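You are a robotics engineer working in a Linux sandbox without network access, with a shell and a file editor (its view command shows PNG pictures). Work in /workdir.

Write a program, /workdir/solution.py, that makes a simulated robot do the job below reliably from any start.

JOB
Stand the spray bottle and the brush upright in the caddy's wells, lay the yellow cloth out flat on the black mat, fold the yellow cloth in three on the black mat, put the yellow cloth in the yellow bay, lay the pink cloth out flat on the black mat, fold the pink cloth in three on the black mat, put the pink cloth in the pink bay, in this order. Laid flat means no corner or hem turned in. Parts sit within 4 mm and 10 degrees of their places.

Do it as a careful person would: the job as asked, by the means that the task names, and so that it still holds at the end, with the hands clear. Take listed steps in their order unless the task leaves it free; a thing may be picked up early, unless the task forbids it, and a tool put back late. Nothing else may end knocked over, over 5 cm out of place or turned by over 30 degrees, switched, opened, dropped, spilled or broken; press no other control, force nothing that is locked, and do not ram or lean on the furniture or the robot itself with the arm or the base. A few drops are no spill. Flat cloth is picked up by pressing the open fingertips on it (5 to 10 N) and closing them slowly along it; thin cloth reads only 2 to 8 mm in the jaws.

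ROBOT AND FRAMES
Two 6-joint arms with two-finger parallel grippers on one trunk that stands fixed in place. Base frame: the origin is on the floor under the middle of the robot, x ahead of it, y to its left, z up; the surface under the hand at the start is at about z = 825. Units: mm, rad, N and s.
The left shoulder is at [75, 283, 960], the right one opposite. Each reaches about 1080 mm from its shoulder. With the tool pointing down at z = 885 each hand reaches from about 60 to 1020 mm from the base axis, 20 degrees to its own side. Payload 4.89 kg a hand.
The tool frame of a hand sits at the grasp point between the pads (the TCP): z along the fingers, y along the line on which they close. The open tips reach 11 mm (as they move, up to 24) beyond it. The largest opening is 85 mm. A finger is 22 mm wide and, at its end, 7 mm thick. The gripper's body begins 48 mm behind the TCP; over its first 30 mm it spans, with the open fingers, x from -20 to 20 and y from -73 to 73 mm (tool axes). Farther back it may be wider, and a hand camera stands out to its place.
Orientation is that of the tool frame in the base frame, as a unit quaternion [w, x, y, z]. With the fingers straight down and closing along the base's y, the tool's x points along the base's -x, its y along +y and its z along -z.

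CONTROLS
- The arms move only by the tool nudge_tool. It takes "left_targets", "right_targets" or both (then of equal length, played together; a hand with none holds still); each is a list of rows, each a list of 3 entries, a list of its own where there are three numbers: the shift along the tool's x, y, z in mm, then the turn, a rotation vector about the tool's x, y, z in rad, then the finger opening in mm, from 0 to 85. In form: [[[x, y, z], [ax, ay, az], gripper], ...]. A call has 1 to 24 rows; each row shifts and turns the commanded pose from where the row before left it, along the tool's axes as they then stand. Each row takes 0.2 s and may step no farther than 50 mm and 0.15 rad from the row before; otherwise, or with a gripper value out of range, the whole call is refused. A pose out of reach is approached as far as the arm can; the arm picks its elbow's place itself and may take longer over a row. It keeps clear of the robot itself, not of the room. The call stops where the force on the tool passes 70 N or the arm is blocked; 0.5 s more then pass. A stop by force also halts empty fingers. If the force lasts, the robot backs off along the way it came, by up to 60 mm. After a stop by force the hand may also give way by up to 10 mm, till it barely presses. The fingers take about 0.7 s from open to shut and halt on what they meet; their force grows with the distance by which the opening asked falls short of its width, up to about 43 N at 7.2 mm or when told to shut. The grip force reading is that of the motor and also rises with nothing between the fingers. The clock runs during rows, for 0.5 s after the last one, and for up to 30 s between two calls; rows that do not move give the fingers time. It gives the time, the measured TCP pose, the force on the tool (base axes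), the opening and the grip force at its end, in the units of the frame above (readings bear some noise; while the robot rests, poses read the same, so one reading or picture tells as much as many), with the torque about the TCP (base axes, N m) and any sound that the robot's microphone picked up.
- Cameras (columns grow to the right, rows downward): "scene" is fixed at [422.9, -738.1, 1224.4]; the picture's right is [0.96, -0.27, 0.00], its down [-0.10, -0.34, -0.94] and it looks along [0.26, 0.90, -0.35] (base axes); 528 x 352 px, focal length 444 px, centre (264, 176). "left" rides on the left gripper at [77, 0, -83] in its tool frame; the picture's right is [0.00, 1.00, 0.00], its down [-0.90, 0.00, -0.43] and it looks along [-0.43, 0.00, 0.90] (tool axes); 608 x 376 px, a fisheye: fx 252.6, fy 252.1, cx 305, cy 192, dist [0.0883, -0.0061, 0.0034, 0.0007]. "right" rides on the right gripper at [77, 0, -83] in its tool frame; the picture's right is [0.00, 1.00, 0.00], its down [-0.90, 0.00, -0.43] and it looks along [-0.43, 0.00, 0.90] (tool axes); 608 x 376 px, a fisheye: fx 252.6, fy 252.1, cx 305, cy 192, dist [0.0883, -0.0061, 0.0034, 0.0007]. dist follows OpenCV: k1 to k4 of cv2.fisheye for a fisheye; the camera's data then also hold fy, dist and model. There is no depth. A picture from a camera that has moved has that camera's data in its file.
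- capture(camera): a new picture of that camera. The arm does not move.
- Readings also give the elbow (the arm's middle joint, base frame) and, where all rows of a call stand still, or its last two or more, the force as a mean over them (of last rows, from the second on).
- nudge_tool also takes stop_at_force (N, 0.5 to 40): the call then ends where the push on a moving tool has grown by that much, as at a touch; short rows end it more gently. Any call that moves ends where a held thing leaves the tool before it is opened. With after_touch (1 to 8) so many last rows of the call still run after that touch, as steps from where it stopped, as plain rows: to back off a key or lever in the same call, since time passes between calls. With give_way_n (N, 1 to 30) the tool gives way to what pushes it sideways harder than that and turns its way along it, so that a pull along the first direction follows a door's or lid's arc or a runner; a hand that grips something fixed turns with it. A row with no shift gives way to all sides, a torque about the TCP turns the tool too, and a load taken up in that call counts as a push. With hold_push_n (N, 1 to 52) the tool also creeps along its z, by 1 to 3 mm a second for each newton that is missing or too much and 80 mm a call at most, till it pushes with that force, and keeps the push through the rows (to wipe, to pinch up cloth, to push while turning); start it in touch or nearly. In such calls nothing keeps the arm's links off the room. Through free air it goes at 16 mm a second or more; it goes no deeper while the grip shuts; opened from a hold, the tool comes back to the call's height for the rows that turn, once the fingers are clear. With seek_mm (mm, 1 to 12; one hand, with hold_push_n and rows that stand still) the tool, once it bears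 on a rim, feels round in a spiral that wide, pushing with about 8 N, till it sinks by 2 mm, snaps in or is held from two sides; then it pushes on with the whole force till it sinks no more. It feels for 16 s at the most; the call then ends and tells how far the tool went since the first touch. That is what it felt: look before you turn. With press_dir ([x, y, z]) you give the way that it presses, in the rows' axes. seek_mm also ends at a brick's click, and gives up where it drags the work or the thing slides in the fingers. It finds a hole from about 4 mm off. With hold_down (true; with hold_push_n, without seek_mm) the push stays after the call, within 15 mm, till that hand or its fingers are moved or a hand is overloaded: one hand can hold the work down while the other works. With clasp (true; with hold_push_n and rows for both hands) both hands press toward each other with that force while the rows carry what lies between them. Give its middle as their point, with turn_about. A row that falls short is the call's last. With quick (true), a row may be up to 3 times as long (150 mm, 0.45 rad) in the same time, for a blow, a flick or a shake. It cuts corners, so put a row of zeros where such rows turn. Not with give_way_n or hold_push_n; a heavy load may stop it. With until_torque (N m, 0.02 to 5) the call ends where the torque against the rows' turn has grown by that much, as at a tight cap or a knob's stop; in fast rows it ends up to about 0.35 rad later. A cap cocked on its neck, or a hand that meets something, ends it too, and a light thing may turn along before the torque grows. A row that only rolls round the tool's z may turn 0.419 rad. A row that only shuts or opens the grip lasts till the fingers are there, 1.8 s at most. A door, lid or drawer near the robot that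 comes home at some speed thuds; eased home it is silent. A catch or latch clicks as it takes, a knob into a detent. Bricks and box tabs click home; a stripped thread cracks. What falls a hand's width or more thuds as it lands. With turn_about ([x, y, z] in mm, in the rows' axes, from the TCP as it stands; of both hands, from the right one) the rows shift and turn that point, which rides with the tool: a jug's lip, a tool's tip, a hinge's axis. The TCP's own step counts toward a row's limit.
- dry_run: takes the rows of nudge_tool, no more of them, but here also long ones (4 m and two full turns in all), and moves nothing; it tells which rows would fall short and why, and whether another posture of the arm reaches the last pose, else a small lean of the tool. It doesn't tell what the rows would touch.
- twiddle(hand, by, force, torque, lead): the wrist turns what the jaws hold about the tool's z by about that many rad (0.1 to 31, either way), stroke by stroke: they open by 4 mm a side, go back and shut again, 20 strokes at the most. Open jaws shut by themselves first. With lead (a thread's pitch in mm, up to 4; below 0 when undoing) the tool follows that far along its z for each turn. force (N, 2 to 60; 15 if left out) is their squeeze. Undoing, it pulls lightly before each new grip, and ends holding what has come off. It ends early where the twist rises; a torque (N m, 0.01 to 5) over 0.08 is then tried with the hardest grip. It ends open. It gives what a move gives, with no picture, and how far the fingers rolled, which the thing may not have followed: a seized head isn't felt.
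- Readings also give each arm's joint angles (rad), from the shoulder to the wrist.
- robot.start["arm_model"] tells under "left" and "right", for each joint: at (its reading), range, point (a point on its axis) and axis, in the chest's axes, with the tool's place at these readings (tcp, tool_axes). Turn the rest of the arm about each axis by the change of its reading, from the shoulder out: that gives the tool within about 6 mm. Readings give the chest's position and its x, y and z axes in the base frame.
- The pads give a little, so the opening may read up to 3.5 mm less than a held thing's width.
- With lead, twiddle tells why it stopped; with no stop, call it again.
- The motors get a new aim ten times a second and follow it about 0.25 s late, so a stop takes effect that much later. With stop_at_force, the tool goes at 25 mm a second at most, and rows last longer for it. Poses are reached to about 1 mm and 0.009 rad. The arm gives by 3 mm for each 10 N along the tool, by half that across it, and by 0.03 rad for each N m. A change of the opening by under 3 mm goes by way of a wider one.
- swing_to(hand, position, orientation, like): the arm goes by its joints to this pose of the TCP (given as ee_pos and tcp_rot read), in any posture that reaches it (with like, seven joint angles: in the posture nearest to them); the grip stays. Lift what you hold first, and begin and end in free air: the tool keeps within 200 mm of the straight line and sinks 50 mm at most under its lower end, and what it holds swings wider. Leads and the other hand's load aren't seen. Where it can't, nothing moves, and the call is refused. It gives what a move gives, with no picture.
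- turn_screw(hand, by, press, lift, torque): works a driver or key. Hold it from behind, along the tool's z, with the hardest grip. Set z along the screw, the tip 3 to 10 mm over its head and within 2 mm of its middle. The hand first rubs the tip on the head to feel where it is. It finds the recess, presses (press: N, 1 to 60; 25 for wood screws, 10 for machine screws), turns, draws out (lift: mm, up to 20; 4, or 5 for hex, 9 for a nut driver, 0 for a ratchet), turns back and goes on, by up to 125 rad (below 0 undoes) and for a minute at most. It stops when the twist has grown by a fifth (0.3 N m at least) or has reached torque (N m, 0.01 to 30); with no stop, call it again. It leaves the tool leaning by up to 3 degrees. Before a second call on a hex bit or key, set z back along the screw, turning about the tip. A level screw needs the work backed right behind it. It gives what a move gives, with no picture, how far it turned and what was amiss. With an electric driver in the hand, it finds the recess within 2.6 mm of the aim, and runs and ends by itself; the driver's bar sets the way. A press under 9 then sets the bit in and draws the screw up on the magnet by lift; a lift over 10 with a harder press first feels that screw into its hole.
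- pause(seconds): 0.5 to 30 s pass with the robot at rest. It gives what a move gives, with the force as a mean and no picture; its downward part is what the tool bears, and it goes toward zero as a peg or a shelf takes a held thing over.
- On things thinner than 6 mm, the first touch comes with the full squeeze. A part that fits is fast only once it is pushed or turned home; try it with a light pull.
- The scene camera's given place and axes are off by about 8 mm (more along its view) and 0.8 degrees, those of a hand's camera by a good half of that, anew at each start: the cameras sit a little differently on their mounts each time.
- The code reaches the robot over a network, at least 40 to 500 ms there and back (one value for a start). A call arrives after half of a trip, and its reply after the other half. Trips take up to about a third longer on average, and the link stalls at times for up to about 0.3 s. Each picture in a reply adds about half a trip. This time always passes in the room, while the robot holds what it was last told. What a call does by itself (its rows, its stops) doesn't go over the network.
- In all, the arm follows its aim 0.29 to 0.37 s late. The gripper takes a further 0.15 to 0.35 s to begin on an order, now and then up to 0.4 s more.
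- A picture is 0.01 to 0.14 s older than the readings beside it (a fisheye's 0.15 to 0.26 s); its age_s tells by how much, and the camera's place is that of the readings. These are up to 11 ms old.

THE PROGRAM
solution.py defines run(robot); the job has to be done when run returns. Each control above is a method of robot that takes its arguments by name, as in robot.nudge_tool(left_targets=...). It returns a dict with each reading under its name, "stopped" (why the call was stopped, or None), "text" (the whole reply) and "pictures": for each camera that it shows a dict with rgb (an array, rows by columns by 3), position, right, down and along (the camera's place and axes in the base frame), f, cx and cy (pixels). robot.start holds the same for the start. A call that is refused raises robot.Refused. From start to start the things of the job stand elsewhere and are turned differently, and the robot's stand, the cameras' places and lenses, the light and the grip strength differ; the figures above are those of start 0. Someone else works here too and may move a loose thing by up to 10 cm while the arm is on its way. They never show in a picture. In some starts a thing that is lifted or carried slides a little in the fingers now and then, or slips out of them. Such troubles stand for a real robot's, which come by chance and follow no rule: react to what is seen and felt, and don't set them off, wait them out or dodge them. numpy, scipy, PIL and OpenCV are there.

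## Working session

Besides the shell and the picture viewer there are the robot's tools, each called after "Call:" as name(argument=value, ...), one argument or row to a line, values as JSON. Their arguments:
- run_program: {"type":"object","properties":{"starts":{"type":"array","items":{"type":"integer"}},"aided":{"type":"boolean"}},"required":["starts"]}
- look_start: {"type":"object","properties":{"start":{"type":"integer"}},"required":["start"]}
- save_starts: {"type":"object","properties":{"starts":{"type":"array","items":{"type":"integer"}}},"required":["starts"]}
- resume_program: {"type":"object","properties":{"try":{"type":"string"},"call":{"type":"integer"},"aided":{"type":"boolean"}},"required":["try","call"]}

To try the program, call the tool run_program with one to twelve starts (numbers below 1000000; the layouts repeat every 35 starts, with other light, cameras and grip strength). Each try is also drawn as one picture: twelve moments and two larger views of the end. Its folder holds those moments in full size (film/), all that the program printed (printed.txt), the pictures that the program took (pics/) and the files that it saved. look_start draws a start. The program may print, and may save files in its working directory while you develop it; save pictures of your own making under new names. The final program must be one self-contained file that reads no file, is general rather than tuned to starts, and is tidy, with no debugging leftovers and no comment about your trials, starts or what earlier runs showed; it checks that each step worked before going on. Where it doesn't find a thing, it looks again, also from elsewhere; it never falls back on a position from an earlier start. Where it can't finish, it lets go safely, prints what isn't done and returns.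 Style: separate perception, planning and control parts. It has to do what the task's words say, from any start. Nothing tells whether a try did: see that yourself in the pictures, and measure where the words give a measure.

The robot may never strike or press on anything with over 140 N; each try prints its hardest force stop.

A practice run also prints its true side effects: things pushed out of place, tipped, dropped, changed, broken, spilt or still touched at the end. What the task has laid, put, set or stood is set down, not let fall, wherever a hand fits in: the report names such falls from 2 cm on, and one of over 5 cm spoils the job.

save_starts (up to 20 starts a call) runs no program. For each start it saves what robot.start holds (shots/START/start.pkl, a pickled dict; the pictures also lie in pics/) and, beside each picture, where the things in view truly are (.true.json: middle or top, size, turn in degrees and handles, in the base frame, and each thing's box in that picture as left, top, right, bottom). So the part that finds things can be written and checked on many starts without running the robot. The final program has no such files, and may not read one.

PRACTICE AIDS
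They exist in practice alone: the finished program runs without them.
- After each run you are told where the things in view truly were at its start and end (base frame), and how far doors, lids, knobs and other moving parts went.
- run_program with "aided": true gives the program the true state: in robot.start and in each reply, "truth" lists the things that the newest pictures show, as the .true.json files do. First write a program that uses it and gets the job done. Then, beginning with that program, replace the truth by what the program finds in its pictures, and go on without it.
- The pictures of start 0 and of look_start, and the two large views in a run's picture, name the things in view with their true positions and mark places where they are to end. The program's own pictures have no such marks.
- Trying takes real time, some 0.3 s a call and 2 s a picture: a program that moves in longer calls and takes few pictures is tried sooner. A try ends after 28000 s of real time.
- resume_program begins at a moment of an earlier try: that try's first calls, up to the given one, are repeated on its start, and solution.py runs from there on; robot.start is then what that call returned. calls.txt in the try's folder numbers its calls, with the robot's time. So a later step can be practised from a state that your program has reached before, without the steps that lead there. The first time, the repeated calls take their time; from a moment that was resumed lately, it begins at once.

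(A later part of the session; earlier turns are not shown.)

```bash
cd /workdir; cat src/52_cloth_job.py src/60_run.py
```

```text
# ----------------------------------------------------------------------------
# The job: one cloth from its heap to its bay
# ----------------------------------------------------------------------------

MOST_LAYS, MOST_SPREADS, MOST_STROKES, MOST_ROUNDS = 16, 4, 7, 4
SEARCH_PLACES = ((0.0, 290.0), (200.0, 310.0), (0.0, 0.0), (100.0, 400.0))
HEM_OPENING, HEM_INSET, HEM_MARGIN = 32.0, 16.0, 18.0
FIRST_FLAP, STRIP_WIDTH = 78.0, 84.0
SCOOP_OPENING, SCOOP_GAP, SCOOP_PUSH, THREE_LAYERS = 39.0, 4.0, 10.0, 2.3
SCOOPS = ((3.2, 28.0), (4.2, 40.0), (3.6, 20.0))        # the strip's thickness, and the fingers' distance from its ends
MOST_TRAILING, BAY_FLOOR, SLIP = 85.0, CADDY_FLOOR - MAT_THICKNESS, 3.5


class ClothJob:
    def __init__(self, scene, colour):
        self.scene, self.hands, self.mat, self.colour = scene, scene.hands, scene.mat, colour
        self.planner = Planner(scene.mat, scene.obstacles)
        self.work = ClothHands(scene.hands, self.planner)
        self.rng, self.last_seen, self.open_side = np.random.default_rng(VAR), None, np.zeros(2)
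        self.empty_bay, self.put, self.flaw = None, False, None

    # Looking

    def _on_table(self, u, v):
        """Where cloth can lie outside the caddy, whose floors have the cloths' colours."""
        local = self.planner.obstacles.caddy.local(self.mat.world(np.stack([u, v], -1)))
        return (u > -175) & (np.abs(local[..., :2]) > CADDY_SIZE / 2 + 1).any(-1)

    def _look(self, centre, looks):
        """The cloth's outline in a picture from above a place."""
        hand = RIGHT if centre[1] < 170 else LEFT
        centre = np.asarray(centre, float)
        goals = {hand: self.planner.view(hand, centre, looks if hand == RIGHT else (U,), self.hands.aim[hand].yaw)}
        if OTHER[hand] not in self.work.held:
            goals[OTHER[hand]] = self.work.parked(OTHER[hand])
        self.work.travel(goals)
        outline = find_cloth(self.hands.look(hand), self.mat, self.colour, self._on_table, centre)
        if outline: log('view', _n[0], 'area %.0f' % outline.area, 'hid %d' % outline.hidden.sum(), [(int(k.at[0]), int(k.at[1]), int(100 * k.trust)) for k in outline.corners if k.trust > 0.1])
        return outline

    def _search(self):
        for place in ([] if self.last_seen is None else [self.last_seen]) + list(SEARCH_PLACES):
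            outline = self._look(place, (U, -U) if 80 < place[1] else (U, V, -U, -V))
            if outline is None:
                continue
            if outline.hidden.sum() > 10 or norm(outline.centre - place) > 110:
                long_way = np.argmax(np.ptp(outline.points, axis=0))
                outline = self._look(outline.centre, ((V, -V), (U, -U))[long_way]) or outline
            self.last_seen = outline.centre
            return outline
        return None

    def survey(self):
        """The cloth's whole outline, looked for where it was last, then all over the table and in the caddy."""
        outline = self._search() or (self._fetch_from_caddy() and self._search())
        if not outline:
            raise Failed(f"the {self.colour} cloth was not found")
        return outline

    def _bay(self):
        caddy = self.scene.obstacles.caddy
        return Frame(caddy.world(BAYS[self.colour]), caddy.yaw)

    def _bay_picture(self):
        view = self.scene.measure_caddy(BAYS[self.colour] + 52 * U)
        DEBUG_bay(self, view)
        return BayPicture(view, self._bay())

    def _strip_in_bay(self):
        """The folded cloth as it lies in its bay; None if it doesn't."""
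        picture = self._bay_picture()
        strip, over = picture.strip(self.empty_bay), picture.over_walls(self.colour)
        log('INBAY', strip and (strip.centre.round(1), round(np.degrees(strip.angle), 1)), over, DEBUG_true(self, self._bay()))
        return strip if over <= 15 and not DEBUG_force(self, 'bay') else None

    # Laying out

    def lay_flat(self):
        """Lays the cloth out, again and again, till it is seen to lie flat; gives its box.

        A small tuck that outlasts several lays is left in, and noted as a flaw.
        """
        vain, spreads = 0, 0
        for _ in range(MOST_LAYS):
            self.scene.mind_time()
            box = Box(self.survey())
            if box.spread():
                vain, spreads = 0, spreads + 1
                box = self._smooth(box, spreads >= MOST_SPREADS)
            if box.flat() or (spreads >= MOST_SPREADS and box.nearly_flat()):
                self.flaw = None if box.flat() else "a corner or hem stayed turned in when it was laid out"
                return box
            vain += 1
            self._lay_anew(box.outline, vain % 3 > 0, vain > 1)
        raise Failed(f"the {self.colour} cloth would not lie flat")

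    def _lay_anew(self, outline, by_hem, bold):
        """Takes the cloth by both ends of a hem, at once or one by one, and lays it out; if bold, by a blunt end too."""
        work = self.work
        lay = by_hem and self.planner.hem(outline, self.open_side, self.rng)
        self.open_side = np.zeros(2)
        if lay:
            log('HEM', [(p.at.round(), round(p.trust, 2)) for p in lay.pinches.values()], lay.lane.drag, kinds(lay))
            self._take(lay.pinches)
        else:
            pinch = self.planner.single(outline, self.rng)
            if pinch is None:
                raise Failed(f"the {self.colour} cloth lies out of reach")
            log('ONE', pinch.at.round(), round(pinch.trust, 2), np.degrees(norm(pinch.lean)).round())
            work.travel({RIGHT: work.parked(RIGHT)})
            self._take({LEFT: pinch})
        for offset in deg([0, 50, -50]):
            if list(work.held) != [LEFT]:
                break
            work.travel({RIGHT: work.parked(RIGHT)})
            self.last_seen = np.array([0.0, 130.0])
            if not work.trail_out(self.planner.trail_turn(work.grip(LEFT), offset)[0]) or work.held[LEFT].trust < 0.45:
                break
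            lay = self._take_second((0.0, 0.0), (V,), True, SURE)
            if lay and lay.lane is DIAGONAL_LANE:
                work.lay_out(lay)
                work.let_go([h for h in work.held if h == RIGHT])
                lay = LEFT in work.held and self._take_second((60.0, 0.0), (U, V), False, 0.0 if bold or offset else SURE)
        if len(work.held) == 2:
            work.lay_out(lay)
            self.last_seen = np.zeros(2)
        work.set_down()

    def _take(self, pinches):
        """Pinches corners; a hand that comes up empty looks again and tries once more."""
        if self.work.pinch(pinches):
            return
        for hand in [h for h in pinches if h not in self.work.held]:
            old = pinches[hand]
            self.hands.move({hand: self.planner.pose(old, 70.0)._replace(grip=OPEN)})
            outline = find_cloth(self.hands.look(hand), self.mat, self.colour, self._on_table, old.at, 110)
            near = [c for c in (outline.corners if outline else []) if norm(c.at - old.at) < 50]
            corner = max(near, key=lambda c: c.trust, default=None)
            options = self.planner.corner_pinches(hand, corner, len(pinches) == 1) if corner else []
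            options = [p for p in options if abs(p.yaw - old.yaw) < 0.5]
            log('RETRY', hand, corner and round(corner.trust, 2), len(options))
            if options:
                self.work.pinch({hand: old._replace(at=options[0].at + 3 * old.inward)})

    def _take_second(self, place, looks, may_be_opposite, least_trust):
        """Takes another corner with the right hand while the left holds one; gives the lay for the two."""
        outline = self._look(place, looks)
        lay = outline and self.planner.second(outline, self.work.grip(LEFT), may_be_opposite, least_trust)
        if lay:
            log('DIAG' if lay.lane is DIAGONAL_LANE else 'SECOND', lay.pinches[RIGHT].at.round(), round(lay.pinches[RIGHT].trust, 2), 'd', round(norm(lay.pinches[RIGHT].at - lay.pinches[LEFT].at)), lay.lane.drag, kinds(lay), np.degrees(norm(lay.pinches[LEFT].lean)).round())
            self.hands.move({LEFT: Pose(lean=lay.pinches[LEFT].lean)})
            self._take({RIGHT: lay.pinches[RIGHT]})
        return lay if RIGHT in self.work.held else None

    def _smooth(self, box, last):
        """Rolls out the turned corners of a spread cloth and draws it square on the mat; gives its box after that.

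        The last time, it goes on round a corner that stays turned in.
        """
        rolled = []
        for stroke in range(MOST_STROKES):
            DEBUG_box(self, box)
            blunt = [] if box.outline.hidden.any() else box.blunt_corners()
            hopeful = [s for s in blunt if rolled.count(s) < (3 if box.creased_at(s) else 2 * (box.missing(s) < 20 and not last))]
            stuck = blunt and not hopeful and (not last or box.nearly_flat())
            if box.flat() or not box.spread() or len(blunt) > 2 or stuck:
                break
            if hopeful and (stroke or box.outline.area > 0.93 * CLOTH_SIDE ** 2):
                signs = min(hopeful, key=rolled.count)
                self._unroll(box, signs, signs in rolled)
                rolled.append(signs)
            else:
                moves = (stroke % 2 and stretching_moves(box)) or smoothing_moves(box)
                log('SLIDE', [(h[0], at.round(), d.round()) for h, (at, d) in moves.items()])
                self.work.slide(moves)
            self.last_seen = np.zeros(2)
            box = Box(self.survey())
        return box

    def _unroll(self, box, signs, again):
        """Strokes a turned corner out; a flap on top that stayed is combed out against a finger that pins the cloth."""
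        on_top, inward = box.creased_at(signs), box.inward(signs)
        behind = Corner(box.corner(signs) + (2 * max(box.missing(signs), 10) + 8) * inward, -inward, 0.0)
        pins = self.planner.pinches(RIGHT, behind, 0.0, COMB_OPENING) if on_top and again else []
        log('COMB' if pins else 'UNROLL', signs, on_top)
        if pins:
            self.work.travel({LEFT: self.work.parked(LEFT)})
            self.work.comb({RIGHT: pins[0]}, 0.0)
        else:
            self.work.slide(unrolling_moves(box, signs, on_top))

    # Folding

    def fold_in_three(self, box):
        """Folds both sides of the flat cloth over its middle; gives the strip's box, None if a fold went wrong."""
        work = self.work
        for side, floor, width in ((-1, 2.0, CLOTH_SIDE - FIRST_FLAP), (1, 4.0, STRIP_WIDTH)):
            across = -side * box.axes[0]
            rims = {h: Corner(box.hem_point(0, side, SIDE[h] * (box.size[1] / 2 - HEM_MARGIN)), across, 1.0) for h in HANDS}
            pinches = self.planner.pair(rims, HEM_INSET, HEM_OPENING)
            if pinches and not work.pinch(pinches):
                work.pinch({h: p._replace(at=p.at + 6 * across) for h, p in pinches.items() if h not in work.held})
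            if len(work.held) < 2:
                work.undo_pinch(list(work.held))
                return None
            places = work.turn_over(box.point((side * (width - box.size[0] / 2), 0)), across, floor)
            self.last_seen = box.point((-side * (box.size[0] - width) / 2, 0))
            self.open_side = across
            work.comb({h: pinch._replace(at=places[h] - 16 * across) for h, pinch in pinches.items()}, floor)
            box = Box(self.survey())
            DEBUG_folded(self, 'FOLDED', box)
            if not box.folded_to(width) or DEBUG_force(self, 'fold%d' % side):
                return None
        return box

    # Putting away

    def _scoop(self, box, thickness, margin):
        """Takes the strip's near edge with all its layers: the outer fingers start on the mat beside it."""
        a, b = box.axes
        pinches = {}
        for hand in HANDS:
            rim = Corner(box.hem_point(0, -1, SIDE[hand] * (box.size[1] / 2 - margin)), a, 1.0)
            options = self.planner.pinches(hand, rim, SCOOP_OPENING / 2 - SCOOP_GAP, SCOOP_OPENING)
            if not options:
                return False
            pinches[hand] = min(options, key=lambda p: SIDE[hand] * direction(p.yaw - self.mat.yaw) @ b)
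        log('STRIP')
        return self.work.pinch(pinches, thickness)

    def _take_strip(self, box):
        """Scoops the strip up till both hands have enough of it; gives its last box, None if it came undone."""
        for scoop in SCOOPS:
            if self._scoop(box, *scoop) and (min(map(self.hands.width, HANDS)) > THREE_LAYERS or scoop is SCOOPS[-1]) and not DEBUG_force(self, 'scoop'):
                return box
            self.work.undo_pinch(list(self.work.held), 4.0, 2.0)
            box = Box(self.survey())
            DEBUG_folded(self, 'AGAIN', box)
            if not box.folded_to(STRIP_WIDTH):
                break
        return None

    def _hangs_folded(self):
        """Whether no flap of the lifted strip has fallen open to trail on the mat."""
        reach = [trailing(self.hands.look(h), self.mat, self.colour, HANGING_PLACE) for h in HANDS]
        log('HANG', np.round(reach), DEBUG_true(self, self.mat)); DEBUG_lose(self)
        return max(reach) < MOST_TRAILING and not DEBUG_force(self, 'hang')

    def _centred(self, allowed):
        """Slides the strip to the middle of its bay. False if it isn't seen to lie there."""
        for _ in range(3):
            strip = self._strip_in_bay()
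            if strip is None or (norm(strip.centre) < allowed and abs(strip.angle) < deg(5)):
                break
            bay = self._bay()
            log('NUDGE')
            self.work.shift_strip(Frame(bay.world(strip.centre), bay.yaw + strip.angle),
                                  Frame(bay.world(-SLIP * unit(strip.centre)), bay.yaw))
        return strip is not None

    def _fetch_from_caddy(self):
        """Takes the cloth back to the mat from wherever it lies in or on the caddy. False if none was got."""
        places = self._bay_picture().likely_cloth(self.empty_bay, self.colour)
        inside = (np.abs(self._bay().local(places)[:, :2]) < BAY_SIZE / 2).all(1)
        tried = []
        for at in self.mat.local(np.r_[places[inside], places[~inside]])[:, :2]:
            if len(tried) < 4 and all(norm(at - other) > 50 for other in tried):
                options = [p for way in (V, U) for p in self.planner.pinches(RIGHT, Corner(at, way, 0.0), 0.0, 40.0)]
                if options:
                    tried.append(at)
                    log('FETCH', at.round())
                    if self.work.pinch({RIGHT: options[0]}, floor=BAY_FLOOR + 4.0):
                        self.work.bring_back()
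                        self.last_seen, self.open_side = np.zeros(2), np.zeros(2)
                        return True
        return False

    def put_away(self, box):
        """Carries the strip to its bay. True if it is seen to lie there; if not, it is taken back to the mat."""
        work = self.work
        self.empty_bay = self._bay_picture()
        box = self._take_strip(box)
        if box is None:
            return False
        bay = self._bay()
        places = {h: (work.where(h)[:2] - box.centre) @ box.axes.T - SIDE[h] * V - SCOOP_PUSH * U for h in HANDS}
        if not (work.hoist_strip(bay, places, bay.yaw - self.mat.yaw - box.angle) and self._hangs_folded()
                and work.carry_strip(bay, places)):
            work.bring_back()
            return False
        work.bed_strip(bay, places)
        if self._centred(3.0):
            return True
        self._fetch_from_caddy()
        return False

    def do(self):
        """Lays the cloth out, folds it and puts it away, unless it is seen to lie in its bay as it was put."""
        if self.put and self._centred(7.0):
            return self.flaw
        self.put, self.empty_bay = False, self.empty_bay or self._bay_picture()
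        log('CLOTH', self.colour)
        for _ in range(MOST_ROUNDS):
            box = self.lay_flat(); say(self.hands, 'FLAT %s' % self.flaw)
            box = self.fold_in_three(box)
            self.put = bool(box) and self.put_away(box)
            if self.put:
                say(self.hands, 'DONE ' + self.colour)
                return self.flaw
        raise Failed(f"the {self.colour} cloth could not be folded and put in its bay")


# ----------------------------------------------------------------------------
# The job: its steps in their order
# ----------------------------------------------------------------------------

def work_through(robot, scene, steps):
    """Does the steps in their order, up to one that fails twice; gives what is amiss with each, or None."""
    amiss = dict.fromkeys(steps, "an earlier step failed")
    for name, step in steps.items():
        for _ in range(2):
            try:
                amiss[name] = step()
                break
            except (Failed, robot.Refused) as trouble:
                log('FAILED', trouble)
                amiss[name] = str(trouble)
                scene.bench.clear()
        else:
            return amiss, False
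    return amiss, True


def run(robot):
    robot = DEBUG_begin(robot)
    try:
        scene = Scene(Hands(robot))
        things = ThingsJob(scene)
        steps = {f"stand the {thing.name} in its well": partial(things.stand_in_well, thing) for thing in THINGS}
        steps.update({f"lay out, fold and put away the {colour} cloth": ClothJob(scene, colour).do for colour in DEBUG_colours()})
        amiss, through = work_through(robot, scene, steps)
        say(scene.hands, 'PASS')
        if through:             # each step looks first, so this only does again what has come undone since
            amiss, _ = work_through(robot, scene, steps)
        scene.bench.clear()
        say(scene.hands, 'END')
    except (Failed, robot.Refused) as trouble:
        print(f"The job is not done: {trouble}.")
        return
    undone = [f"Not done: {name}; {trouble}." for name, trouble in amiss.items() if trouble]
    print("\n".join(undone) or "Both things stand in their wells and both cloths lie folded in their bays.")
```

```bash
cd /workdir; cat src/43_cloth_hands.py src/40_control.py src/41_bench.py
```

```text
# ----------------------------------------------------------------------------
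# Control: handling cloth
# ----------------------------------------------------------------------------

PINCH_PUSH = 8.0
LEAST_CLOTH, ONE_PLEAT = 1.0, 3.3       # openings: below the first the jaws are empty
COMB_STEP, COMB_OPENING = 1.0, 50.0
HANGING_PLACE, STRIP_HEIGHT, STRIP_LEAN, STRIP_RELEASE = 90.0, 105.0, deg(20), 22.0


def step_tilt(step, opening):
    """The hand's tilt that sets one fingertip so much higher than the other."""
    return np.clip(step / (opening + 7), -0.2, 0.2)


class ClothHands(Bench):
    """Pinches, lays and smooths cloth. held has the pinch of each hand that holds some."""

    def __init__(self, hands, planner):
        super().__init__(hands, planner.mat)
        self.planner, self.held = planner, {}

    def grip(self, hand):
        """A hand's pinch as the hand now stands."""
        pinch, aim = self.held[hand], self.hands.aim[hand]
        return pinch._replace(at=self.where(hand)[:2], inward=turned(pinch.inward, aim.yaw - pinch.yaw), yaw=aim.yaw,
                              lean=aim.lean, bisector=turned(pinch.bisector, aim.yaw - pinch.yaw))

    def holding(self):
        """Whether every hand still has its cloth; those that have not are struck off."""
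        lost = [h for h in self.held if self.hands.width(h) < LEAST_CLOTH]
        for hand in lost:
            del self.held[hand]
        return not lost

    def _at(self, hand, h, shift=(0.0, 0.0)):
        """The present place, shifted along the mat, with the fingertips h over it."""
        return Pose(self.mat.world(self.where(hand)[:2] + shift, h + 11 * np.sin(norm(self.hands.aim[hand].lean))))

    def _work_jaws(self, openings, shifts, push, step_up=0.0):
        """Goes through openings while pressing down. Each hand shifts by so much per mm of opening,
        and tilts so that the finger which stands still is step_up higher than the other."""
        paths = {}
        for hand, shift in shifts.items():
            start = self.hands.aim[hand]
            paths[hand] = [start] * 3
            for k, opening in enumerate(openings):
                creep = 0.03 * (k % 2) * U          # rows that move keep to their time
                offset = self.mat.along(shift * (opening - start.grip) + creep)
                sink = tip_rise(opening) - tip_rise(start.grip)
                tilt = (step_tilt(step_up, start.grip) - step_tilt(step_up, opening)) * self.mat.along(unit(shift))[:2]
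                paths[hand].append(Pose(start.p + offset - sink * UP, start.yaw, opening, start.lean + tilt))
        self.hands.press(paths, push)

    def pinch(self, pinches, thickness=0.0, floor=0.0):
        """Presses open fingertips on the cloth and draws the outer one in. True if all hold it.

        With a thickness, the inner finger stands on so much cloth and the outer one beside it.
        """
        pinches = {h: p._replace(lean=p.lean + step_tilt(thickness, p.opening) * self.mat.along(p.inward)[:2])
                   for h, p in pinches.items()}
        self.travel({h: self.planner.pose(p, 40.0) for h, p in pinches.items()})
        self.hands.move({h: self.planner.pose(p, floor + thickness + 4.0) for h, p in pinches.items()}, step=20.0)
        opening = max(p.opening for p in pinches.values())
        self._work_jaws(np.r_[np.linspace(opening, 0, 9)[1:], 0, 0, 0],
                        {h: -p.inward / 2 for h, p in pinches.items()}, PINCH_PUSH, thickness)
        say(self.hands, ' shut', *pinches)
        self.held.update(pinches)
        self.hands.move({h: self._at(h, floor + thickness + 14.0)._replace(lean=p.lean) for h, p in pinches.items()}, step=10.0)
        say(self.hands, ' pinched', *pinches)
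        return self.holding()

    def _lift_off(self, hands):
        self.hands.move({h: Pose(self.hands.aim[h].p + 45 * UP) for h in hands}, step=25.0)
        for hand in hands:
            self.held.pop(hand, None)

    def let_go(self, hands):
        """Lowers what the hands hold, opens them and lifts them off."""
        if hands:
            self.hands.move({h: self._at(h, 12.0) for h in hands})
            self.hands.move({h: Pose(grip=45.0) for h in hands})
            self._lift_off(hands)

    def undo_pinch(self, hands, floor=0.0, extra=14.0):
        """Sets a pinched rim down with its edge outward and draws the pleat out flat."""
        if not hands:
            return
        grips = {h: self.grip(h) for h in hands}
        self.hands.move({h: [self._at(h, floor + z, d * g.inward) for d, z in ((0.0, 11.0), (8.0, 3.0))]
                         for h, g in grips.items()}, step=8.0)
        self.stroke({h: -8.0 * g.inward for h, g in grips.items()})
        opening = max(g.opening for g in grips.values()) + extra
        self._work_jaws(np.r_[np.linspace(0, opening, 10)[1:], opening, opening],
                        {h: -g.inward / 2 for h, g in grips.items()}, STROKE_PUSH)
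        self._lift_off(hands)

    def slide(self, moves, floor=0.0):
        """Presses shut fingertips on the cloth and draws it along: by hand, a place and a shift."""
        poses = {}
        for hand, (at, shift) in moves.items():
            yaw = self.planner.free_yaw(hand, (at, at + shift), self.hands.aim[hand].yaw)
            poses[hand] = Pose(self.mat.world(at, 40.0), yaw, 0.0, UPRIGHT)
        self.travel(poses)
        self.hands.move({h: self._at(h, floor + 3.0) for h in moves}, step=20.0)
        self.stroke({h: shift for h, (_, shift) in moves.items()})
        self.hands.move({h: self._at(h, 30.0) for h in moves}, step=25.0)

    def trail_out(self, turn):
        """Lets the cloth hang from the left hand and draws it out along the table."""
        world, (u, v, h), aim = self.mat.world, self.where(LEFT), self.hands.aim[LEFT]
        rise = [aim._replace(p=world((u, v), max(h, 60.0))),
                Pose(world((0.2 * u, v), max(h, 190.0)), aim.yaw + 0.3 * turn, 0.0, UPRIGHT),
                Pose(world((10, -60), 360.0), aim.yaw + turn, 0.0, UPRIGHT)]
        lane = (((15, -110), 360.0), ((15, -110), 326.0), ((8, 0), 271.0), ((-10, 215), 46.0), ((-10, 245), 21.0))
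        if self.hands.move({LEFT: [within_reach(LEFT, pose) for pose in rise]}):
            self.hands.move({LEFT: [Pose(world(*stage)) for stage in lane]}, step=35.0)
        say(self.hands, ' trailed', LEFT)
        return self.holding()

    def _hoist(self, lay):
        """Lifts the cloth with both hands and swings it to the start of its lane."""
        lane, start = lay.lane, {h: self.where(h)[:2] for h in HANDS}
        middle, hem = (start[LEFT] + start[RIGHT]) / 2, start[LEFT] - start[RIGHT]
        swing = wrap(heading(lane.left) - heading(hem))
        along, top = lane.way[0]
        goals = {h: [] for h in HANDS}
        for t, rise in ((0.1, 0.33), (0.3, 0.67), (0.6, 0.95), (1.0, 1.0)):
            centre = middle * (1 - t) + (along * lane.drag + (lane.middle @ lane.left) * lane.left) * t
            half = direction(heading(hem) + swing * t) * norm(hem) / 2
            for h in HANDS:
                aim = self.hands.aim[h]
                pose = Pose(self.mat.world(centre + SIDE[h] * half, top * rise), aim.yaw + lay.turns[h] * t, 0.0,
                            turned(aim.lean, swing * t))
                goals[h].append(within_reach(h, pose))
        self.hands.move(goals)
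        return self.holding()

    def lay_out(self, lay):
        """Lifts the cloth, draws it taut between the hands and lays it down along the lane."""
        lane, hands = lay.lane, self.hands
        middle = (lay.ends[LEFT] + lay.ends[RIGHT]) / 2

        def stage(span, along, height, across=lane.left):
            at = along * lane.drag + (middle @ lane.left) * lane.left
            poses = {h: hands.aim[h]._replace(p=self.mat.world(at + SIDE[h] * span / 2 * across, height)) for h in HANDS}
            upright = {h: within_reach(h, pose._replace(lean=UPRIGHT)) for h, pose in poses.items()}
            return upright if gap_between(upright[LEFT], upright[RIGHT]) > 0 else poses

        if self._hoist(lay):
            widest = min(CLOTH_SIDE + 10, norm(lay.ends[LEFT] - lay.ends[RIGHT]) + 4)
            hands.move({h: Pose(pose.p) for h, pose in stage(widest, *lane.way[0]).items()}, step=3.0, stop_at_force=1.2)
        span = norm(hands.pos(LEFT) - hands.pos(RIGHT)) - 7
        say(hands, ' taut %.0f' % span, LEFT, RIGHT)
        end, across = middle @ lane.drag, unit(lay.ends[LEFT] - lay.ends[RIGHT])
        stages = [stage(span, *point) for point in lane.way[1:]]
        stages += [stage(span, end - 45, 45.0, across), stage(span, end, 16.0, across)]
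        for _ in HANDS:
            if hands.move({h: [poses[h] for poses in stages] for h in HANDS}, step=28.0):
                break
            stages = [poses for poses in stages if poses[LEFT].p[2] < hands.aim[LEFT].p[2]] or stages[-1:]
        say(hands, ' laid', LEFT, RIGHT)
        return self.holding()

    def set_down(self):
        """Releases cloth that was drawn along: a single pleat is drawn flat, a bunch is let go."""
        if len(self.held) == 2 and gap_between(*(self.hands.aim[h]._replace(lean=UPRIGHT) for h in HANDS)) < 2:
            self._release([RIGHT])
            self.travel({RIGHT: self.parked(RIGHT)})
        self._release(list(self.held))

    def _release(self, hands):
        if any(self.hands.aim[h].lean.any() for h in hands):
            self.hands.move({h: Pose(lean=UPRIGHT) for h in hands})
        self.undo_pinch([h for h in hands if self.hands.width(h) < ONE_PLEAT or self.held[h].trust > SURE])
        self.let_go([h for h in hands if h in self.held])

    def turn_over(self, hinge, drag, floor):
        """Carries the held hem over a line through hinge and lets it go on the far side; gives where, by hand."""
        goals = {}
        for hand in HANDS:
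            at = self.where(hand)[:2]
            radius = (hinge - at) @ drag
            goals[hand] = [Pose(self.mat.world(at + drag * (radius * (1 - np.cos(t)) - 6 * t / np.pi),
                                               floor + 7 + 0.8 * radius * np.sin(t)))
                           for t in np.linspace(0, np.pi, 9)[1:]]
        self.hands.move(goals, step=15.0)
        say(self.hands, ' flipped', LEFT, RIGHT)
        places = {h: self.where(h)[:2] for h in HANDS}
        self.hands.move({h: [self._at(h, floor + 7, 0.75 * opening * drag)._replace(grip=opening) for opening in (8.0, 16.0, 24.0)]
                         for h in HANDS}, rest=2)
        self._lift_off(HANDS)
        return places

    def comb(self, pins, floor):
        """Pins the cloth with one fingertip of each hand while the other one opens away inward, to stroke a hem out."""
        tilt = step_tilt(COMB_STEP, 0.0)
        self.travel({h: Pose(self.mat.world(p.at, 40.0), p.yaw, 0.0, p.lean + tilt * self.mat.along(p.inward)[:2])
                     for h, p in pins.items()})
        self.hands.move({h: self._at(h, floor + 2.0) for h in pins}, step=20.0)
        openings = np.r_[np.linspace(0, COMB_OPENING, 9)[1:], COMB_OPENING, COMB_OPENING]
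        self._work_jaws(openings, {h: p.inward / 2 for h, p in pins.items()}, STROKE_PUSH, -COMB_STEP)
        self._lift_off(list(pins))

    def shift_strip(self, start, end):
        """Presses the right hand's open fingertips on a strip and slides it from one frame to another."""
        low = 6.0 - tip_rise(70.0)
        self.travel({RIGHT: Pose(start.world((0, 0), 50.0), start.yaw, 70.0, UPRIGHT)})
        self.hands.move({RIGHT: Pose(start.world((0, 0), low))}, step=20.0)
        hands = self.hands
        path = hands.paths({RIGHT: Pose(end.world((0, 0), low), end.yaw)}, step=3.0)[RIGHT]
        hands.press({RIGHT: [hands.aim[RIGHT]] * 7 + path}, STROKE_PUSH)
        self._lift_off([RIGHT])

    def hoist_strip(self, bay, places, turn):
        """Lifts folded cloth by its edge till it hangs over the mat, in line with the hands' places in a bay."""
        goals = {}
        for hand, place in places.items():
            hanging = self.mat.world((HANGING_PLACE, self.mat.local(bay.world(place))[1]), STRIP_HEIGHT)
            goals[hand] = [Pose(self.mat.world(self.where(hand)[:2] + 15 * U, 60.0)),
                           Pose(hanging, self.hands.aim[hand].yaw + turn)]
        self.hands.move(goals, step=25.0)
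        say(self.hands, ' hoisted', LEFT, RIGHT)
        return self.holding()

    def carry_strip(self, bay, places):
        """Takes the hanging cloth over the caddy's walls to a bay."""
        goals = {}
        for hand, place in places.items():
            over = bay.world(place + 35 * U, STRIP_HEIGHT + 12)
            lean = lean_to_reach(hand, over - 50 * UP, bay.along(U)[:2], STRIP_LEAN * bay.along(U)[:2])
            goals[hand] = [Pose(self.hands.aim[hand].p + 14 * UP + self.mat.along(20 * U)), Pose(over, lean=lean)]
        self.hands.move(goals, step=25.0)
        say(self.hands, ' over', LEFT, RIGHT)
        return self.holding()

    def bring_back(self):
        """Lifts whatever is still held till it hangs free, and lets it down on the mat."""
        hands = self.hands
        if len(self.held) == 1:
            (hand,) = self.held
            self.travel({OTHER[hand]: self.parked(OTHER[hand])})
            aim, high = hands.aim[hand], self.mat.world((10.0, 0.0), 360.0)
            lift = [aim._replace(p=self.mat.world(self.where(hand), h)) for h in (120.0, 240.0, 360.0)]
            yaw = np.clip(aim.yaw, *(arm_heading(hand, high) + np.array([-2.4, 2.4])))
            hands.move({hand: [within_reach(hand, pose) for pose in lift + [Pose(high, yaw, 0.0, UPRIGHT)]]}, step=30.0)
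            hands.move({hand: [Pose(self.mat.world((60.0, 0.0), 260.0)), Pose(self.mat.world((-110.0, 0.0), 30.0))]}, step=30.0)
        elif self.held:
            hands.move({h: [Pose(self.mat.world((u, self.where(h)[1]), height), lean=UPRIGHT)
                            for u, height in ((HANGING_PLACE - 30, STRIP_HEIGHT + 20), (-90.0, 20.0))] for h in HANDS}, step=25.0)
        self.let_go(list(self.held))

    def bed_strip(self, bay, places):
        """Lays the hanging cloth down in the bay, lets its edge fall outward and draws the fingers off."""
        hands, goals = self.hands, {}
        for hand, place in places.items():
            aim = hands.aim[hand]
            low = 3.0 + (STRIP_RELEASE / 2 + 7) * np.sin(norm(aim.lean))
            goals[hand] = [Pose(bay.world(place + ahead * U, low + height),
                                lean=lean_to_reach(hand, bay.world(place + ahead * U, low + height), bay.along(U)[:2],
                                                   STRIP_LEAN * bay.along(U)[:2]))
                           for ahead, height in ((35, 52), (20, 24), (9, 7), (0, 0))]
        hands.move(goals, step=10.0, stop_at_force=10.0)
        say(hands, ' bedded', LEFT, RIGHT)
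        hands.move({h: Pose(grip=STRIP_RELEASE) for h in places})
        hands.move({h: Pose(hands.aim[h].p + 30 * unit(UP - 0.6 * np.r_[hands.aim[h].lean, 0])) for h in places}, step=8.0)
        self._lift_off(list(places))


# ----------------------------------------------------------------------------
# Control: the two hands
# ----------------------------------------------------------------------------

MAX_ROWS, ROW_TURN = 24, 0.145
GIVE = 0.3                      # mm that the arm yields along the tool for each newton


class Hands:
    """Moves the hands to poses in the base frame and keeps the latest readings."""

    def __init__(self, robot):
        self.robot, self.reading = robot, robot.start
        self.aim = {h: self._measured(h, min(self.width(h), OPEN)) for h in HANDS}
        self.mount_error = {h: np.zeros(6) for h in HANDS}

    def pos(self, hand):
        return np.array(self.reading[hand + "_ee_pos"], float) + TIP * self.axes(hand)[:, 2]

    def axes(self, hand):
        w, x, y, z = self.reading[hand + "_tcp_rot"]
        return Rotation.from_quat([x, y, z, w]).as_matrix()

    def width(self, hand):
        return float(self.reading[hand + "_gripper_width"])

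    def force(self, hand):
        return np.array(self.reading[hand + "_ft_force"], float)

    def look(self, hand):
        picture = self.robot.capture(camera=hand)["pictures"][hand]
        return View(picture, hand, self.width(hand), self.mount_error[hand])

    def move(self, goals, step=45.0, rest=0, **options):
        """Takes each hand through its poses, both in step. False if the move ended early."""
        return self.play(self.paths(goals, step, rest), **options)

    def paths(self, goals, step=45.0, rest=0):
        goals = {h: [g] if isinstance(g, Pose) else list(g) for h, g in goals.items()}
        at = {h: self.aim[h] for h in goals}
        paths = {h: [] for h in goals}
        for leg in range(max(len(g) for g in goals.values())):
            to = {h: Pose(*(old if new is None else new for old, new in zip(at[h], g[min(leg, len(g) - 1)])))
                  for h, g in goals.items()}
            rows = int(np.ceil(max(self._rows_needed(at[h], to[h], step) for h in goals)))
            for h in goals:
                paths[h] += [blend(at[h], to[h], k / rows)._replace(grip=to[h].grip) for k in range(1, rows + 1)]
            at = to
        return {h: path + path[-1:] * rest for h, path in paths.items()}

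    def least_gap(self, paths):
        """How near the hands come to each other on these paths."""
        rows = len(next(iter(paths.values())))
        return min(gap_between(*(paths[h][k] if h in paths else self.aim[h] for h in HANDS)) for k in range(rows))

    @staticmethod
    def _rows_needed(a, b, step):
        return max(norm(b.p - a.p) / step, np.hypot(b.yaw - a.yaw, norm(b.lean - a.lean)) / ROW_TURN, 1)

    def play(self, paths, **options):
        DEBUG_gap(self, paths)
        for first in range(0, len(next(iter(paths.values()))), MAX_ROWS):
            part = {h: path[first:first + MAX_ROWS] for h, path in paths.items()}
            rows = {h + "_targets": self._rows(h, path) for h, path in part.items()}
            self.reading = self.robot.nudge_tool(**rows, **options)
            arrived = [self._follow(h, path, options) for h, path in part.items()]
            if self.reading["stopped"] or not all(arrived):
                DEBUG_stop(self, part, arrived)
                return False
        return True

    def press(self, paths, push, **options):
        """Plays paths while the hands keep pushing straight down."""
        options["hold_push_n"] = push
        if len(paths) == 1:
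            (hand,) = paths
            options["press_dir"] = (-UP @ tool_axes(self.aim[hand])).tolist()
        return self.play(paths, **options)

    def _rows(self, hand, path):
        rows, last = [], self.aim[hand]
        for pose in path:
            back = tool_axes(last).T
            turn = Rotation.from_matrix(back @ tool_axes(pose)).as_rotvec()
            rows.append([(back @ (tcp(pose) - tcp(last))).tolist(), turn.tolist(), float(np.clip(pose.grip, 0, OPEN))])
            last = pose
        return rows

    def _measured(self, hand, grip):
        yaw, lean = yaw_and_lean(self.axes(hand))
        return Pose(self.pos(hand), wrap(yaw, arm_heading(hand, self.pos(hand))), grip, lean)

    def _follow(self, hand, path, options):
        """Keeps the aim in step with the robot's commanded pose. False if the hand fell short."""
        end = path[-1]
        here = self._measured(hand, end.grip)
        askew = Rotation.from_matrix(tool_axes(end).T @ self.axes(hand)).magnitude()
        pressed = "hold_push_n" in options
        arrived = (norm(end.p - here.p) < 15.0 or pressed) and askew < 0.06
        DEBUG_follow(self, hand, path, here, askew, options)
        if self.reading["stopped"] or not arrived:
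            self.aim[hand] = end._replace(p=here.p) if askew < 0.02 else here
        elif pressed:
            self.aim[hand] = end._replace(p=here.p - GIVE * self.force(hand)[2] * UP)
        elif norm(self.force(hand)) < 4.0 and norm(end.p - here.p) > 1.5:
            self.aim[hand] = end._replace(p=here.p)
        else:
            self.aim[hand] = end
        return arrived


# ----------------------------------------------------------------------------
# Control: getting about over the table
# ----------------------------------------------------------------------------

PARKED = {LEFT: (-150.0, 330.0), RIGHT: (60.0, -310.0)}
STROKE_PUSH = 3.0


class Bench:
    """The hands at work over the mat."""

    def __init__(self, hands, mat):
        self.hands, self.mat = hands, mat

    def where(self, hand):
        return self.mat.local(self.hands.aim[hand].p)

    def parked(self, hand):
        p = self.mat.world(PARKED[hand], 200.0)
        middle = arm_heading(hand, p)
        return Pose(p, np.clip(self.hands.aim[hand].yaw, middle - 2.2, middle + 2.2), OPEN, UPRIGHT)

    def alone(self, hand, goal):
        """Takes one hand to a pose and the other out of its way."""
        self.travel({hand: goal, OTHER[hand]: self.parked(OTHER[hand])})

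    def stroke(self, shifts):
        """Slides fingertips that nearly touch along the surface while they press on it."""
        goals = {h: Pose(self.hands.aim[h].p + self.mat.along(shift)) for h, shift in shifts.items()}
        paths = self.hands.paths(goals, step=6.0)
        self.hands.press({h: [self.hands.aim[h]] * 4 + path for h, path in paths.items()}, STROKE_PUSH)

    def clear(self):
        """Lowers whatever the hands still hold till it bears, lets it go and parks both hands."""
        hands = self.hands
        for hand in HANDS:
            if hands.aim[hand].grip == 0 and hands.width(hand) > LEAST_CLOTH:
                hands.move({hand: Pose(self.mat.world(self.where(hand), 12.0))}, step=4.0, stop_at_force=3.0)
                hands.move({hand: Pose(grip=min(hands.width(hand) + 25, OPEN))})
                hands.move({hand: raised(hands.aim[hand], 60.0)})
        self.travel({h: self.parked(h) for h in HANDS})

    def _route(self, hand, goal, detour=0.0):
        """Up, across and down to a pose; a detour leads round by a place farther from the other hand."""
        aim, here, there = self.hands.aim[hand], self.where(hand), self.mat.local(goal.p)
        if norm((there - here)[:2]) < 45 and abs(goal.yaw - aim.yaw) < 0.5 and not detour:
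            return [goal]
        other = self.where(OTHER[hand])[:2]
        start, end = (self.mat.world(p[:2] + detour * unit(p[:2] - other), max(p[2], CLEAR)) for p in (here, there))
        return [within_reach(hand, aim._replace(p=start)), within_reach(hand, goal._replace(p=end)), goal]

    def travel(self, goals):
        """Takes hands to their poses: together, or one by one where they would meet."""
        orders = ([list(goals)], [[h] for h in goals], [[h] for h in reversed(goals)])
        ways = [(order, detour) for detour in (0.0, 40.0, 90.0) for order in orders]
        least = min(LEAST_GAP, gap_between(*(self.hands.aim[h] for h in HANDS))) - 2
        way = next((way for way in ways if self._gap_on(goals, *way) >= least), None)
        if way is None and len(goals) == 2:
            self.hands.move({h: self._route(h, self.parked(h), 40.0) for h in HANDS})
            way = max(ways, key=lambda way: self._gap_on(goals, *way))
        if way is None:
            way = max(ways, key=lambda way: self._gap_on(goals, *way))
        if self._gap_on(goals, *way) < least - 12:
            raise Failed("the hands are in each other's way")
        for group in way[0]:
            self.hands.move({h: self._route(h, goals[h], way[1]) for h in group})

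    def _gap_on(self, goals, order, detour):
        hands, start, gaps = self.hands, dict(self.hands.aim), []
        for group in order:
            paths = hands.paths({h: self._route(h, goals[h], detour) for h in group})
            gaps.append(hands.least_gap(paths))
            hands.aim.update({h: path[-1] for h, path in paths.items()})
        hands.aim = start
        return min(gaps)
```

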